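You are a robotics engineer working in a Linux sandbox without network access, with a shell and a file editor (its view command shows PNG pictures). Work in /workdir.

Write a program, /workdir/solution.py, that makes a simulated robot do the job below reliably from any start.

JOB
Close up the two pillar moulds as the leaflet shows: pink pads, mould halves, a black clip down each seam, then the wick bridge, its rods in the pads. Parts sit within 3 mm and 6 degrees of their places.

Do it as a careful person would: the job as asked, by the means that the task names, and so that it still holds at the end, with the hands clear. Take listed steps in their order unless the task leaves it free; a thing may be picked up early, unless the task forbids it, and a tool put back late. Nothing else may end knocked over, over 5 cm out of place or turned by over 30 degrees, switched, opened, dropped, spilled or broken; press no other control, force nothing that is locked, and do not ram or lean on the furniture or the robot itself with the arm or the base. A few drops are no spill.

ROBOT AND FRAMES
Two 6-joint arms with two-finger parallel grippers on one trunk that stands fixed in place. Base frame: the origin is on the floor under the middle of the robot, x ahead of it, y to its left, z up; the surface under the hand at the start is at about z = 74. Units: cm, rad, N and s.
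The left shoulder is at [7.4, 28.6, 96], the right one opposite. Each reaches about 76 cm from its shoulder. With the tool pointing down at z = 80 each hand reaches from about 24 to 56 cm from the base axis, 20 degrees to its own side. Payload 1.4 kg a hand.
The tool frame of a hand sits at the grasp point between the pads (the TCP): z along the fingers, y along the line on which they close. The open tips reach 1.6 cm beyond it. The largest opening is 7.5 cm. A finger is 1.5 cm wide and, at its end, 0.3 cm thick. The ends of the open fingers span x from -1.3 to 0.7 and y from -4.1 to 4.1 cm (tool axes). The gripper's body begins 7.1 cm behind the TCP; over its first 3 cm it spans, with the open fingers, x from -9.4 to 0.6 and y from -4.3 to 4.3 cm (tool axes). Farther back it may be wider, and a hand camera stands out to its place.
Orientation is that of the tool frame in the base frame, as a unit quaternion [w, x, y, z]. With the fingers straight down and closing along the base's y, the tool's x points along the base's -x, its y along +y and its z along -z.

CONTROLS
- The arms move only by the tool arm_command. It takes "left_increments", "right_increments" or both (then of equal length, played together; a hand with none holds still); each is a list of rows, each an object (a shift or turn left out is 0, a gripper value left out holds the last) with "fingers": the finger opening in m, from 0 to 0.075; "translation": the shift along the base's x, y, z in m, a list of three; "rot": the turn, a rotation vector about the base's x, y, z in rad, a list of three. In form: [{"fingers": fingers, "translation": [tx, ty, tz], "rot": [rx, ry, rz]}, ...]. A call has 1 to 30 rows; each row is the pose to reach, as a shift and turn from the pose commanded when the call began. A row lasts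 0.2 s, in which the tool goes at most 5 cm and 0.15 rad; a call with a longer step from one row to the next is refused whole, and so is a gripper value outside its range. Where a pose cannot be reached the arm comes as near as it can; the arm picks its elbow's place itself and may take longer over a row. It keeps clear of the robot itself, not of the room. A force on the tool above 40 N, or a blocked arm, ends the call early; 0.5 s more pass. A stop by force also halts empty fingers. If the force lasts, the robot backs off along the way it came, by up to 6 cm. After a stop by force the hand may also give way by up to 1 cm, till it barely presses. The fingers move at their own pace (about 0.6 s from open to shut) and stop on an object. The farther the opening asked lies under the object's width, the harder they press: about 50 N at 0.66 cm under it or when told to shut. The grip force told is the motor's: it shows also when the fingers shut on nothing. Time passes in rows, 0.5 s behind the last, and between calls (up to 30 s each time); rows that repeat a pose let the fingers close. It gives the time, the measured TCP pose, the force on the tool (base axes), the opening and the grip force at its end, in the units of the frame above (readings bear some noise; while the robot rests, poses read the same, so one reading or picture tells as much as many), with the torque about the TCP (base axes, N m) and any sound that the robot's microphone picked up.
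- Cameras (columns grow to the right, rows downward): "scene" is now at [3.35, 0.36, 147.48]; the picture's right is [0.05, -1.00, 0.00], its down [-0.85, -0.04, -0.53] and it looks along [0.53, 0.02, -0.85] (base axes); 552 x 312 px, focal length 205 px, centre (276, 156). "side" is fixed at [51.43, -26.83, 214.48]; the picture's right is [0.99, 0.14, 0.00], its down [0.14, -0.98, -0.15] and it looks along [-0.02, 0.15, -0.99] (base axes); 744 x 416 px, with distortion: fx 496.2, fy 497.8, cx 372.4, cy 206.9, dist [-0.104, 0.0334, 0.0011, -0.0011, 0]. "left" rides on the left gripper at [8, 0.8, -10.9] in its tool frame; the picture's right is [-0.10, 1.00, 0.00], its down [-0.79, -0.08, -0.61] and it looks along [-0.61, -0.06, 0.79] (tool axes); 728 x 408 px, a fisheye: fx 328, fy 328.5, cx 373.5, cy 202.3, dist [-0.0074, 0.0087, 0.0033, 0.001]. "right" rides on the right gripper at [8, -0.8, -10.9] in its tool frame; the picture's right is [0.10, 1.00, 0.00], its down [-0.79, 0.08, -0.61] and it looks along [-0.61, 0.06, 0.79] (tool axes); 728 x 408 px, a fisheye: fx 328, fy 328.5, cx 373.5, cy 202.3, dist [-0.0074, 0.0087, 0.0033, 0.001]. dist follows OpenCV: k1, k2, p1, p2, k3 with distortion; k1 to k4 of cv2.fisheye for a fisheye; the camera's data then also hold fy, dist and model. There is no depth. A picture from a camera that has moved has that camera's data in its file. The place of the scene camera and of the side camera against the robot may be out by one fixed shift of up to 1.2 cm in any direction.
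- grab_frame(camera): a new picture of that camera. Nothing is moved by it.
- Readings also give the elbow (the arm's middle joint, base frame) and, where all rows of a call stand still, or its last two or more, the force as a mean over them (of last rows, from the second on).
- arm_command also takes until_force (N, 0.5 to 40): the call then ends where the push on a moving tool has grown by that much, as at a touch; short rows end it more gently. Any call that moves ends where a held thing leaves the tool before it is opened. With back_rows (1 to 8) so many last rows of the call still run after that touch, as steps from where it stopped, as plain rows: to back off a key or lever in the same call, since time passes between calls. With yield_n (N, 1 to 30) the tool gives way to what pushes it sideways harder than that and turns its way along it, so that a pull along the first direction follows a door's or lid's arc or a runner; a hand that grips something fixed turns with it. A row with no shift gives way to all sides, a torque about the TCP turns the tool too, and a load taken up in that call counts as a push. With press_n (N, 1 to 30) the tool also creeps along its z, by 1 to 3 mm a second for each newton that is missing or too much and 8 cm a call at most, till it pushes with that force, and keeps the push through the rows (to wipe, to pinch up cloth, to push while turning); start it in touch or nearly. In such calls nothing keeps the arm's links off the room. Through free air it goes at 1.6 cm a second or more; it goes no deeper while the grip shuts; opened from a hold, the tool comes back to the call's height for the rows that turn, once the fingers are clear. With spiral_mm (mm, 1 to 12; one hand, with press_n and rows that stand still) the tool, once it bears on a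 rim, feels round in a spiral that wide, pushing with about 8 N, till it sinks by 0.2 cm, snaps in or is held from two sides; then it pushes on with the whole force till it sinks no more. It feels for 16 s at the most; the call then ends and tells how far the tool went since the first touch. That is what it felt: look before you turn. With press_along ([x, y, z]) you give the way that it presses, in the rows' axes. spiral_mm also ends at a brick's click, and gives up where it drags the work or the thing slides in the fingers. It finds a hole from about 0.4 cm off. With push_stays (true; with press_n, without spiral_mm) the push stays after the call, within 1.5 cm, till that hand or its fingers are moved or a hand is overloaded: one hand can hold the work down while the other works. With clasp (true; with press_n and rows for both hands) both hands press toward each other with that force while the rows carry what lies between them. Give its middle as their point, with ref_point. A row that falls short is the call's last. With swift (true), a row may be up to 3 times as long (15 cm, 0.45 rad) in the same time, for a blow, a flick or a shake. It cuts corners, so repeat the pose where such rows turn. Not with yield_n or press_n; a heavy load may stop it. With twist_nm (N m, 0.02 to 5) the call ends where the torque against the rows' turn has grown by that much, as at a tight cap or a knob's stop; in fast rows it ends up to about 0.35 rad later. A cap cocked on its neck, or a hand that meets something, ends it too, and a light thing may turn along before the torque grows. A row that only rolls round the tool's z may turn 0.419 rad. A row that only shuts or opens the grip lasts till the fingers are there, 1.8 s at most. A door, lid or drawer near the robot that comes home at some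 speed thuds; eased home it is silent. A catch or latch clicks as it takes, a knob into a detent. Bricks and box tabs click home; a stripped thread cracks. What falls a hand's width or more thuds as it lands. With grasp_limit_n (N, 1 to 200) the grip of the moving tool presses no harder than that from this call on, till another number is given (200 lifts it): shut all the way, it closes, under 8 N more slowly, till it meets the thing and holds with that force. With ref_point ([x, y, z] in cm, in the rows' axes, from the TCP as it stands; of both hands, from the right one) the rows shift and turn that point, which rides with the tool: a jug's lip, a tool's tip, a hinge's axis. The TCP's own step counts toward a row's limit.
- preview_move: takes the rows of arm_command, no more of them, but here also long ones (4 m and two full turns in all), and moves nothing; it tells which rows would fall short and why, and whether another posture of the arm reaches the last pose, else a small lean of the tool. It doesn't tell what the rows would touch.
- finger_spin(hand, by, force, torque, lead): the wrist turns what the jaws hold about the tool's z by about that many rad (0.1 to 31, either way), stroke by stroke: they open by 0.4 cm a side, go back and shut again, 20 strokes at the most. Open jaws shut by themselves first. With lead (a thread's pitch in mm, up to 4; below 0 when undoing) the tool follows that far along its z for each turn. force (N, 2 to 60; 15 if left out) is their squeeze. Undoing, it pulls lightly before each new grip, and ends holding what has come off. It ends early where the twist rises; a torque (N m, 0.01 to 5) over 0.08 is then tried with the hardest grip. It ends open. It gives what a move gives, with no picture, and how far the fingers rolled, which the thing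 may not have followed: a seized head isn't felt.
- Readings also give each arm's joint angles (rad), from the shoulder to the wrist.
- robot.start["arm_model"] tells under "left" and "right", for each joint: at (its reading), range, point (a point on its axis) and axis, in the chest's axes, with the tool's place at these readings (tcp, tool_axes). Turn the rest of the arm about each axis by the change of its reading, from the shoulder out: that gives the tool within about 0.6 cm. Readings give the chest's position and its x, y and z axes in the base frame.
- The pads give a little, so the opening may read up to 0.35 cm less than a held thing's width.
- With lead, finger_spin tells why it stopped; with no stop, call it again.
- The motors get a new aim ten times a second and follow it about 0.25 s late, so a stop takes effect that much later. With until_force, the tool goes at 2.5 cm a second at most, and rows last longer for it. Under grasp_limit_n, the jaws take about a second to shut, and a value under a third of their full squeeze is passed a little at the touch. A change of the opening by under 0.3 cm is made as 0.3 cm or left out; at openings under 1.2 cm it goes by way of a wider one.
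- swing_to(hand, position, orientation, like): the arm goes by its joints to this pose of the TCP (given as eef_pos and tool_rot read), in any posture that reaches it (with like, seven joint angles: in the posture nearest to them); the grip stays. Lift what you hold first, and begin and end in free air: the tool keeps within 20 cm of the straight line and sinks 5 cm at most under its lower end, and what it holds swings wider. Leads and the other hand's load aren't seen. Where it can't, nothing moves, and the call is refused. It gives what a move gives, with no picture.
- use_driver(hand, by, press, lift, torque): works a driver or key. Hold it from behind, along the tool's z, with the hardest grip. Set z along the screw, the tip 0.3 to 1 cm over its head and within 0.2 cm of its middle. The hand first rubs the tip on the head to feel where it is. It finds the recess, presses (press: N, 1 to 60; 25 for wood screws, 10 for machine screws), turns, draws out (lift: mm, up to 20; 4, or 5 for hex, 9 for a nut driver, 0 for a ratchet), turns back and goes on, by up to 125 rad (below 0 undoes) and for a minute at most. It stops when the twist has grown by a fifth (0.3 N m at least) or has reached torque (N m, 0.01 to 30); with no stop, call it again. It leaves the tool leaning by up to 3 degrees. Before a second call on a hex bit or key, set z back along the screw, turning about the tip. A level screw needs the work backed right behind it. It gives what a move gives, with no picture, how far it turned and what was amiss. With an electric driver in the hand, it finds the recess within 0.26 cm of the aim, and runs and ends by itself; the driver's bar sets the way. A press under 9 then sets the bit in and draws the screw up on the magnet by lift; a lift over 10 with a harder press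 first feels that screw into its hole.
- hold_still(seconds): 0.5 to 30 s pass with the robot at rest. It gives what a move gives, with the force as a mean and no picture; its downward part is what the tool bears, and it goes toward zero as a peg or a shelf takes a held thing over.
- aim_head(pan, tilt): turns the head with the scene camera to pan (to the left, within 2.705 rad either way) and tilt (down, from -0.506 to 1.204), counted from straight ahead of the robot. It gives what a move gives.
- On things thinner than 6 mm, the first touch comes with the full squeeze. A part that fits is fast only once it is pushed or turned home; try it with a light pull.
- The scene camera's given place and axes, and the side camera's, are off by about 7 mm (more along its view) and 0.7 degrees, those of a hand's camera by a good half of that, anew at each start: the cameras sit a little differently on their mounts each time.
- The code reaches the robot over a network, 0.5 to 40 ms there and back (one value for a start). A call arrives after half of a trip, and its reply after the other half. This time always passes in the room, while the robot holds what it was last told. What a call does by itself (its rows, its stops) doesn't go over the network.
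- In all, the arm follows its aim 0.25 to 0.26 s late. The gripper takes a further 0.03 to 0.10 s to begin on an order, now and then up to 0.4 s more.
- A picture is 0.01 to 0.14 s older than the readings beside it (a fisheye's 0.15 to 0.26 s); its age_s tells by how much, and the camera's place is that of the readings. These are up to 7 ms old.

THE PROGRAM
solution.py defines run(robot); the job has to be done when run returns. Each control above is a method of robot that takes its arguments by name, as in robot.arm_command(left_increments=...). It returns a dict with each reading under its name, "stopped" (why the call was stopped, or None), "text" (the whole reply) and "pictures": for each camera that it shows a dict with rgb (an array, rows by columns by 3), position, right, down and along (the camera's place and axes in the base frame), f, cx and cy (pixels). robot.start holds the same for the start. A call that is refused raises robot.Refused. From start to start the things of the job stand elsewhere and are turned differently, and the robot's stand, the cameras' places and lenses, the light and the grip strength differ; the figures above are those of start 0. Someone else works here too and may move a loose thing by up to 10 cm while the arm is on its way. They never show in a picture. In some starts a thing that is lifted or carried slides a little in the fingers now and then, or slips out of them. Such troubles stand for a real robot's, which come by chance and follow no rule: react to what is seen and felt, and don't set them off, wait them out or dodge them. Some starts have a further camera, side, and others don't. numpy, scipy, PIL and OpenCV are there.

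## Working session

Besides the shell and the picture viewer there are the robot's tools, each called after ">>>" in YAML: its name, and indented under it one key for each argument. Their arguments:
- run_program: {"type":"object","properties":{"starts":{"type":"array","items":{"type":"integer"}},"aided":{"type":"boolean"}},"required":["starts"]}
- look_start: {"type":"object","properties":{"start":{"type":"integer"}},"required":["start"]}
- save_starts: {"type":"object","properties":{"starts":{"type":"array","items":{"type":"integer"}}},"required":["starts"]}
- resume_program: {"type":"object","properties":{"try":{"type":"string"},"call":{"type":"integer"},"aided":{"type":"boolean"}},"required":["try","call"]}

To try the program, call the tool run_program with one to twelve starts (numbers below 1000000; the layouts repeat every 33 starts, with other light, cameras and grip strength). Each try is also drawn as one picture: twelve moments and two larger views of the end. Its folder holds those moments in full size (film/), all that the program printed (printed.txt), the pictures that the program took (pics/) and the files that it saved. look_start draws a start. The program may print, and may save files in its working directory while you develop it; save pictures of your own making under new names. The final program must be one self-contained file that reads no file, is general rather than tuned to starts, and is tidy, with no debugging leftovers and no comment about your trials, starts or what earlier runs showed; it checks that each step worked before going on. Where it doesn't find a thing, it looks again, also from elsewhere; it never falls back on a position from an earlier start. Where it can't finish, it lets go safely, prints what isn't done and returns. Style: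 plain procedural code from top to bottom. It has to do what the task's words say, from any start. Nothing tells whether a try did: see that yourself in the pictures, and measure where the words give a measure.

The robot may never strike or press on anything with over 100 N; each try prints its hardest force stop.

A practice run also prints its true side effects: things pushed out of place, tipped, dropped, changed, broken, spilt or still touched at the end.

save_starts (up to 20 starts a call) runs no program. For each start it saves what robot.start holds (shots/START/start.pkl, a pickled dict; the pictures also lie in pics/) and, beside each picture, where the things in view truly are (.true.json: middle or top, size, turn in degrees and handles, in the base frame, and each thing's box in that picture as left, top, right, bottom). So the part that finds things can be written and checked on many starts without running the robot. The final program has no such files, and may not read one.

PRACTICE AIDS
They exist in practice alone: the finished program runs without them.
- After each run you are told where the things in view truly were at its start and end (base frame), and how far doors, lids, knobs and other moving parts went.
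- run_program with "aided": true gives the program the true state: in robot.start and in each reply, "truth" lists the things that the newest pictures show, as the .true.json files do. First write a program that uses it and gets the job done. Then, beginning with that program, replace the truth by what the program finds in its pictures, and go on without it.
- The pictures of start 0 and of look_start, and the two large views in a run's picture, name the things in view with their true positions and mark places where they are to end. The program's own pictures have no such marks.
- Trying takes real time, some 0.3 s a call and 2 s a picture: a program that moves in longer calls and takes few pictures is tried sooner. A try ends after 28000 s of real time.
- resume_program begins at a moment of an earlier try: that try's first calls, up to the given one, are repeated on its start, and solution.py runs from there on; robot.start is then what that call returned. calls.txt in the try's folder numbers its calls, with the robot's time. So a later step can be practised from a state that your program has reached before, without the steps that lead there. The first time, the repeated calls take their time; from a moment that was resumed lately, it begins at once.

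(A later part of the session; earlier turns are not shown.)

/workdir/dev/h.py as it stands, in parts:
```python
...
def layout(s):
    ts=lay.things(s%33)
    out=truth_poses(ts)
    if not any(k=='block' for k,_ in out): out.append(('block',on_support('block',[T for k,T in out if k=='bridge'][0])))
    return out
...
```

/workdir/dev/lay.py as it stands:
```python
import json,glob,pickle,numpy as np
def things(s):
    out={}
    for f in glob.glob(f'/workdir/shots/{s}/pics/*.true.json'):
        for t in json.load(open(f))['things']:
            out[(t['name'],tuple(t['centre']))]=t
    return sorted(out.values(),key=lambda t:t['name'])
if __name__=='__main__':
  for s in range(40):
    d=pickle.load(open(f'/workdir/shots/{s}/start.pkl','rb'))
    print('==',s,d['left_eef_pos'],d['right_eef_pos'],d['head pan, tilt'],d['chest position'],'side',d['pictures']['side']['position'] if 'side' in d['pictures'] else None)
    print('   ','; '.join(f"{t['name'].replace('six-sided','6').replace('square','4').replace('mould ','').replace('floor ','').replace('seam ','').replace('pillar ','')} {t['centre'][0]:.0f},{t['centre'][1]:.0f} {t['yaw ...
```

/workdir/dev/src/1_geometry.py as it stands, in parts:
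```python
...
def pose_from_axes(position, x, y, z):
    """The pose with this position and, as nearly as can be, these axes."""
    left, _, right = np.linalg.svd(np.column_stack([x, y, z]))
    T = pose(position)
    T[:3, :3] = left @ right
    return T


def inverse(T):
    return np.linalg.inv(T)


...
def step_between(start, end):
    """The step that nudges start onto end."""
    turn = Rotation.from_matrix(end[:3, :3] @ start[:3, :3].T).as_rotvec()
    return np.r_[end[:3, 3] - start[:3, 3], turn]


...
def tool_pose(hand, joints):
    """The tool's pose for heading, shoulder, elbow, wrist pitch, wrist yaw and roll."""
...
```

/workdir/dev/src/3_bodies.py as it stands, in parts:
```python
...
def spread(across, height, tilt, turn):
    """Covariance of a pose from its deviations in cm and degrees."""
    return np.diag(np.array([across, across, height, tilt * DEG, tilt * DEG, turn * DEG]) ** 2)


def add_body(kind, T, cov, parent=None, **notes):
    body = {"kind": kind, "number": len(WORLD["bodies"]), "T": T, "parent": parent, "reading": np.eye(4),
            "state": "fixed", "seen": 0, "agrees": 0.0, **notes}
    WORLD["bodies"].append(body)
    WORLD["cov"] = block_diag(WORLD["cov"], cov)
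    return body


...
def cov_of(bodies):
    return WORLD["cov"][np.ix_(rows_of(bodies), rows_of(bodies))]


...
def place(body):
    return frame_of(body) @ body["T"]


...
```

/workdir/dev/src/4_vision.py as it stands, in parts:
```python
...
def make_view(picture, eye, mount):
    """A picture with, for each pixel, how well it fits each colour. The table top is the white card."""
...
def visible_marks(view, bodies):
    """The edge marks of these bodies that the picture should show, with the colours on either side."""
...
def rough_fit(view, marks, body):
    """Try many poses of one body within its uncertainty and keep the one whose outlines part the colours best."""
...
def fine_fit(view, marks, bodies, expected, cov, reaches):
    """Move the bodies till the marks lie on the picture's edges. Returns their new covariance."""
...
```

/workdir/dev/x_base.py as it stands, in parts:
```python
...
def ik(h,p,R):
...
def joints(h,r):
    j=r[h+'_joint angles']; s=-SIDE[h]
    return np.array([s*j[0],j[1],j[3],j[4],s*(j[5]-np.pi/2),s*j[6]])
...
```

```bash
cd /workdir; ls runs; for d in runs/008*; do cat $d/printed.txt | cut -c1-250; done
```

```text
002_start1
004_start0
005_start0
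006_start0
007_start1
007_start11
007_start3
007_start7
008_start0
008_start2
008_start9
slow1 [ 3.6  3.5  6.4 -0.4  7.5  8.1] [-0.3, 0.7, 0.4]
slow1 [ 5.9  6.4 -2.5  2.6  6.4  6.2] [-2.8, 2.8, -1.1]
slow1 [ 4.8  1.8  5.4 -5.7  5.3  1.5] [-0.3, 0.7, -0.1]
fast1 [5.8 6.4 8.6 1.6 6.7 9.1] [-0.4, -1.1, 0.6]
fast1 [2.3 3.  0.8 1.  2.5 4.1] [-2.1, 2.1, -0.8]
fast1 [2.8 7.7 3.4 3.5 3.6 7.3] [0.3, -2.0, 0.7]
slow-1 [ -2.4 -10.9   3.2 -10.1  -2.4  -6.5] [-1.2, 0.2, -0.4]
slow-1 [-1.7 -7.4 -5.7 -3.1 -4.   0.5] [-1.4, 1.0, -1.4]
slow-1 [-2.6 -8.7 -5.4 -2.8 -4.1 -6.3] [0.7, 0.2, -0.7]
fast-1 [-4.7 -9.4  0.2 -6.8 -6.  -5.3] [0.0, -0.3, -1.4]
fast-1 [ -4.1 -14.3   2.5  -8.3  -6.5  -1.8] [0.1, 0.4, -0.8]
fast-1 [ -1.7 -11.6  -4.8  -5.6  -6.1  -6.1] [0.2, 1.2, -1.3]
creep [ -0.4 -10.8  10.5  -6.6  -2.7  -3.4] [-1.2, 2.1, -1.4]
creep [ 0.9 -3.7  0.5  3.5  3.1  2.3] [2.0, -2.2, -0.2]
creep [ 2.5 -2.4  3.8  3.3  5.2  6. ] [0.9, -1.7, -0.1]
creep [ 1.7  0.3 -5.   8.5  4.4  2.7] [2.0, -2.8, 0.4]
creep [ 1.5 -1.  -1.6  1.2  3.5  4.3] [-7.0, 7.5, -1.3]
creep [ 4.1 -0.7  6.1 -3.4  7.5  2.5] [0.6, -1.3, -0.1]
creep [3.1 2.3 2.3 3.  3.4 3.4] [-0.6, -0.8, 0.3]
creep [ 3.8  0.2  5.6 -4.6  4.4  5.9] [2.9, -3.3, 0.1]
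creep [ 3.7  3.8 -5.9  4.1  9.4  3.3] [-5.1, 5.1, -0.5]
creep [ 1.5 -2.2  9.1 -8.6  5.4  2.7] [-2.9, 2.4, -0.6]
t=32.4 left to [34.8 -1.9 70. ] err [-0.4  1.2 12.6] [ 0.4 -0.2 -0.1] F [3.4, -4.1, 0.2] w 7.51 0.0 stopped in row 5 (left hand): the force on the tool changed by as much as was asked; the commanded pose now lies on the row's line, as far along as th
cmd-z at stop? [34.4 -0.7 82.6]
[34.4 -0.6 82.6] [2.0, -2.4, -0.2]
[34.4 -0.6 82.6] [1.7, -1.8, -0.1]
[34.3 -0.5 83. ] [-0.8, 0.3, -1.4]
[34.3 -0.6 83.4] [-0.2, -0.5, -0.5]
[34.4 -0.6 83.9] [0.4, 0.7, 0.0]
[34.4 -0.6 84.4] [-0.5, -1.4, -0.3]
[34.3 -0.5 84.9] [-0.7, 0.0, -0.8]
[34.3 -0.5 85.4] [0.3, -0.4, -1.5]
UNREACHABLE left [40.4  1.7 93. ]
slow1 [-2.1  9.7 -8.7  6.7  5.4  3. ] [-1.2, 0.7, -0.2]
slow1 [ 1.3  4.4  9.1 -2.9  7.4  8.5] [0.9, 0.1, 0.7]
slow1 [ 5.5  3.6  8.7 -4.9  7.3  5.6] [-2.2, 1.1, 0.0]
fast1 [ 8.  -3.4 18.4 -2.2  9.8  5.9] [1.1, -0.7, 1.0]
fast1 [  2.7  10.2 -10.6   7.5   6.7   1.2] [-8.0, 4.5, -1.8]
fast1 [ 2.  10.5  1.5  3.1  0.4  1.7] [-0.1, -0.9, 0.9]
slow-1 [-1.  -5.4 -4.1  1.2 -4.   0.7] [8.1, -5.7, 0.8]
slow-1 [-3.6 -5.5 -2.8 -3.1 -6.2 -7.6] [-3.0, 2.5, 0.1]
slow-1 [ -0.9 -16.4  12.7 -12.3  -2.6  -3.6] [-0.8, 1.0, -1.3]
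fast-1 [ -3.3 -11.5  -0.9  -6.   -2.9  -8.8] [-6.3, 4.7, -1.4]
fast-1 [ -5.6 -18.   17.3 -14.5  -3.3  -2.5] [-1.1, 2.2, -0.8]
fast-1 [ -3.8 -21.7   7.6 -10.1  -6.4  -1.3] [-0.3, 0.2, -0.9]
creep [ -2.5 -13.4   7.2   1.3  -4.3   2. ] [4.1, -1.5, 0.1]
creep [-1.  -7.5  2.9  3.8  1.8  3.5] [6.8, -5.5, 0.2]
creep [-0.6 -4.   0.2 -1.8 -0.6  1.7] [-8.6, 5.9, -0.8]
creep [ 1.9 -0.2  2.5 -1.   5.   6.3] [-0.9, 1.3, -0.1]
creep [1.6 1.1 3.4 0.4 1.2 1.8] [-1.6, 0.7, -0.1]
creep [ 2.7 -0.9  3.1 -4.9  6.6  6.8] [-9.1, 5.4, -0.5]
creep [ 3.7  1.9 -6.4  5.4 10.1  7.7] [3.0, -1.3, -0.5]
creep [ 4.  -0.9  7.2 -2.9  8.   5.8] [-2.2, 1.7, 0.6]
creep [3.2 1.8 5.4 2.5 3.8 6.8] [6.9, -4.4, 0.7]
creep [ 2.5  1.4 -2.1  1.4  4.1  1.6] [-4.3, 2.3, -0.3]
t=32.2 left to [40.4  1.7 70. ] err [-0.4  1.  10.9] [ 0.3 -0.2  0. ] F [2.1, -0.9, -0.2] w 7.5 0.0 stopped in row 8 (left hand): the force on the tool changed by as much as was asked; the commanded pose now lies on the row's line, as far along as th
cmd-z at stop? [40.   2.7 80.9]
[40.   2.7 80.9] [0.9, -0.6, -0.3]
[40.   2.7 80.9] [0.9, -0.5, -0.3]
[39.9  2.8 81.3] [2.2, -2.1, -1.2]
[39.8  2.9 81.7] [-0.1, 0.1, -0.5]
[39.8  2.8 82.2] [1.1, 0.3, -0.6]
[39.8  2.9 82.7] [-0.1, -0.7, -1.0]
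[39.8  2.8 83.2] [-2.1, 1.7, -2.0]
[39.8  2.8 83.7] [0.3, -0.4, -0.4]
slow1 [ 0.3  2.9 -6.9  7.2  1.   2.3] [-1.5, 0.9, -0.3]
slow1 [1.9 7.5 4.3 0.1 5.4 2.2] [0.8, -1.0, 0.9]
slow1 [ -0.4  14.1 -13.9   6.9   3.3   2.6] [-1.2, 1.2, -0.4]
fast1 [ 3.  13.1 -1.5  6.   6.   1.8] [-1.4, 1.1, 0.6]
fast1 [ 4.8 10.5 -7.   8.2  7.2  6.5] [0.3, -0.9, 0.1]
fast1 [10.6  5.3  3.8  6.3  5.9 13.2] [0.4, 0.0, 0.7]
slow-1 [-0.5 -1.3 -4.4  0.8 -0.7 -0.2] [1.4, 0.0, 0.1]
slow-1 [ -2.  -10.8   2.3  -8.6  -1.3  -5.5] [-0.6, 0.9, -1.1]
slow-1 [ -1.4 -11.3   3.4  -9.   -3.6  -3.2] [-4.5, 4.3, -1.5]
fast-1 [ -6.4 -11.6   4.1 -10.6  -2.   -4.4] [1.0, -0.2, -0.8]
fast-1 [-1.7 -5.5  0.1 -1.8 -2.3  0.8] [5.3, -4.2, -1.1]
fast-1 [-4.  -9.2 -3.2 -5.2 -8.9 -0.2] [-3.7, 3.8, -1.6]
creep [-0.9 -6.1  3.4 -3.1 -3.7 -1.4] [-0.7, 0.2, 0.9]
creep [ 0.4 -0.3 -1.2  5.6  0.9  1.9] [4.4, -1.5, 0.2]
creep [-1.2  1.1  0.4  7.3  1.8  2.2] [2.4, -2.0, 0.0]
creep [-0.   4.1 -0.7  7.7  4.1  5.4] [3.4, -2.9, 0.5]
creep [ 2.4 -0.9  5.  -1.5  7.3  7.2] [-2.4, 1.5, 0.0]
creep [4.5 1.4 0.8 5.1 8.3 4.9] [2.1, -1.6, -0.6]
creep [1.  2.7 0.8 5.1 6.4 3.9] [-1.8, 0.0, 1.1]
creep [-0.8  5.4  2.   7.5  1.7  5.2] [3.7, -3.2, 0.4]
creep [2.6 5.3 2.1 5.3 5.  2.2] [0.6, 0.0, 0.5]
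creep [ 4.6  6.8 -1.4  7.6  6.8  6. ] [4.5, -2.8, 0.8]
t=36.4 left to [37.7  7.9 70. ] err [-0.3  0.8  8. ] [ 0.3 -0.4  0.2] F [-1.5, 0.3, 0.0] w 7.5 0.0 stopped in row 14 (left hand): the force on the tool changed by as much as was asked; the commanded pose now lies on the row's line, as far along as th
cmd-z at stop? [37.4  8.7 78. ]
[37.4  8.7 78. ] [-0.6, -0.1, 0.1]
[37.4  8.7 78. ] [-0.3, 1.1, 0.1]
[37.2  8.8 78.1] [-0.4, -0.5, -0.1]
[37.2  8.8 78.4] [0.2, -0.7, -0.5]
[37.2  8.8 79. ] [-1.1, 0.2, 0.4]
[37.1  8.8 79.5] [-0.3, 0.3, -1.0]
[37.1  8.7 80. ] [-0.1, 0.3, -0.2]
[37.1  8.7 80.5] [-0.8, -0.2, -0.9]
```

```bash
cd /workdir/dev
cat > t.py <<'E'
exec(open('/workdir/dev/h.py').read())
exec(open('/workdir/dev/x_base.py').read().split('S={}')[0])
np.set_printoptions(precision=1)
for s in (0,2,9):
    L=pickle.load(open(f'/workdir/runs/008_start{s}/log.pkl','rb'))
    if s==0: print({k:v for k,v in L[0]['pic'].items() if k!='rgb'})
    WORLD.update(bodies=[],cov=np.zeros((0,0)))
    eye=add_body('eye',np.eye(4),spread(1,1,3,3),white=np.log([170,155,135]).astype(np.float32))
    add_body('fingers',np.eye(4),spread(.3,.3,.2,.2),eye,opening=7.5)
    B=[add_body(k,T,spread(.1,.1,.1,.5),state='loose') for k,T in layout(s)]
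    R=[];mount=None
    for l in L:
        pic=l['pic']; given=pose_from_axes(pic['position'],pic['right'],pic['down'],pic['along'])
        qj=joints('left',l['read']); qc=ik('left',*l['cmd']['left'])
        if mount is None: mount=inverse(tool_pose('left',qj))@given
        eye['reading']=given@inverse(mount); view=make_view(pic,eye,mount)
        if not R: rough_fit(view,visible_marks(view,B),eye)
        for r in((12,8,5),(4,2)):
            m=visible_marks(view,B); fine_fit(view,m,[eye],[np.eye(4)],cov_of([eye]),r)
        C=tool_pose('left',qc)
        R.append(np.r_[(qc-qj)*1000,(eye['reading']-C)[:3,3]*10,(place(eye)-eye['reading'])[:3,3]*10,step_between(eye['reading'],place(eye))[3:]*57.3])
    R=np.array(R)
    for n,sl in(('slow+',slice(0,3)),('fast+',slice(3,6)),('slow-',slice(6,9)),('fast-',slice(9,12)),('creep',slice(17,22))):
        print(s,n,R[sl].mean(0),'sd',R[sl].std(0,ddof=1)[:12])
E
python t.py | tr -s ' '
```

```text
{'position': array([28.5, 3.2, 97.1]), 'right': array([0.6, 0.8, 0. ]), 'down': array([ 0.6, -0.5, 0.6]), 'along': array([ 0.5, -0.4, -0.8]), 'f': 328.0, 'cx': 373.5, 'cy': 202.3, 'fy': 328.5, 'dist': array([-0., 0., 0., 0.]), 'model': 'fisheye', 'age_s': 0.246}
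0 slow+ [ 4.5 5.3 2.6 -0.2 6.5 5.7 0.1 -1.4 2.8 -6.1 -13.8 6.4 -2.4 -2.7 0.2] sd [1.4 1.4 4.8 3.8 1.6 3.4 0.9 0.5 0.4 0.2 0.4 0.1]
0 fast+ [ 3.1 5.4 5. 1.4 3.5 5.5 1. -2.3 3.7 -6.2 -14.5 6.8 -2.5 -2.9 0.1] sd [2.5 1.9 4.9 1.4 1.8 3.2 0.7 1.3 1.6 0.4 0.6 0.8]
0 slow- [ -2. -8.9 -2.8 -5. -3.5 -4.8 -1.3 2.5 -3.4 -4.7 -12.1 5.8 -2.3 -2.6 0.4] sd [0.6 2.1 6.9 4.9 1. 4.2 0.5 0.4 0.7 0.1 0.3 0.2]
0 fast- [ -3.8 -10.8 -1.6 -4.9 -6.8 -5.7 -1.4 2.8 -4.1 -4.5 -12.2 5.8 -2.2 -2.6 0.4] sd [1.3 2.4 5.7 2.5 0.6 1.4 1.1 0.2 0.9 0.1 0.3 0.2]
0 creep [ 3.3 1.9 0.5 0.2 5.7 3.4 0.2 -0.6 1.4 -5.1 -13.7 5.6 -2.3 -2.9 0.2] sd [0.5 2.1 5.1 4.8 2.2 1.9 0.3 0.7 0.6 0.5 0.4 0.2]
2 slow+ [ 1. 7.5 1.7 1.4 6.5 6.1 1.7 -0.7 3.4 -2.7 -0.9 -0.5 1.9 -1.6 -3.1] sd [ 3.6 3.9 10.8 7. 1. 3. 1. 1.6 1. 0.2 0.1 0.1]
2 fast+ [ 4.6 6.3 2.4 3.7 5.2 3.9 1.4 -2.3 3.3 -2.9 -1.4 -0.4 1.9 -1.6 -3.1] sd [ 2.8 6.7 12.8 3.9 3.7 3.3 1. 1.9 1.5 0.2 0.6 0.1]
2 slow- [-1.8 -9. 1. -4.7 -4.8 -2.7 -0.8 1. -2.7 -1.8 0.8 -1.2 1.8 -1.3 -2.9] sd [2.3 5.5 7.4 5.6 2.5 4.8 0.1 0.8 0.4 0.2 0.3 0.7]
2 fast- [ -4.3 -16.9 7.8 -9.6 -4.8 -4. -0.4 2.2 -4.7 -1.7 1.3 -1.1 1.8 -1.4 -2.9] sd [1.9 5.7 8.6 3.6 0.8 3.3 1.4 0.5 1.9 0.2 0.7 0.3]
2 creep [ 3.3 -0.2 2.9 -0.6 6.6 5.6 0.6 -1. 0.8 -1.9 -1.1 -0.7 1.6 -1.8 -3.2] sd [0.4 1.9 4.8 4.6 3.2 2.3 0.6 0.9 0.9 0.3 0.5 0.5]
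9 slow+ [ 1.2 9.3 -6.3 6. 3.9 2.7 0.8 0.1 1.8 1.4 -1.6 3.9 2.6 -2.4 -1.1] sd [1.9 5.8 8.1 4.1 2.1 0.2 1.1 1.2 2.1 0.2 0.1 0.1]
9 fast+ [ 5.5 10.7 -4.3 9. 6.2 6.2 1.3 -2.2 2.8 1.3 -1.7 4. 2.6 -2.3 -1.2] sd [3.2 3.3 6.1 3.1 1.3 5.5 0.9 1.9 1.2 0.3 0.1 0.2]
9 slow- [-1.9 -6.6 -1.7 -4.1 -1.8 -3.5 -0.9 1.8 -2.5 2.2 0.2 3.3 2.6 -2.2 -1. ] sd [0.5 4.3 3. 3.5 1.8 1.8 0.4 0.6 1. 0.1 0.4 0.1]
9 fast- [-4.1 -8.8 -0.2 -5.7 -4.8 -1.7 -0.7 2.1 -2.8 1.6 1. 2.5 2.7 -2. -0.9] sd [3.2 2.6 3.2 2.6 4.8 3.6 1. 1.4 1. 0.6 0.2 1. ]
9 creep [ 2.4 4.9 0.1 6.6 5.9 4.9 2.4 -0.9 1.2 1.9 -1.7 3.4 2.5 -2.5 -1.3] sd [2.5 1.8 0.4 0.9 2.4 1. 0.6 0.4 0.6 0.4 0.3 0.5]
```

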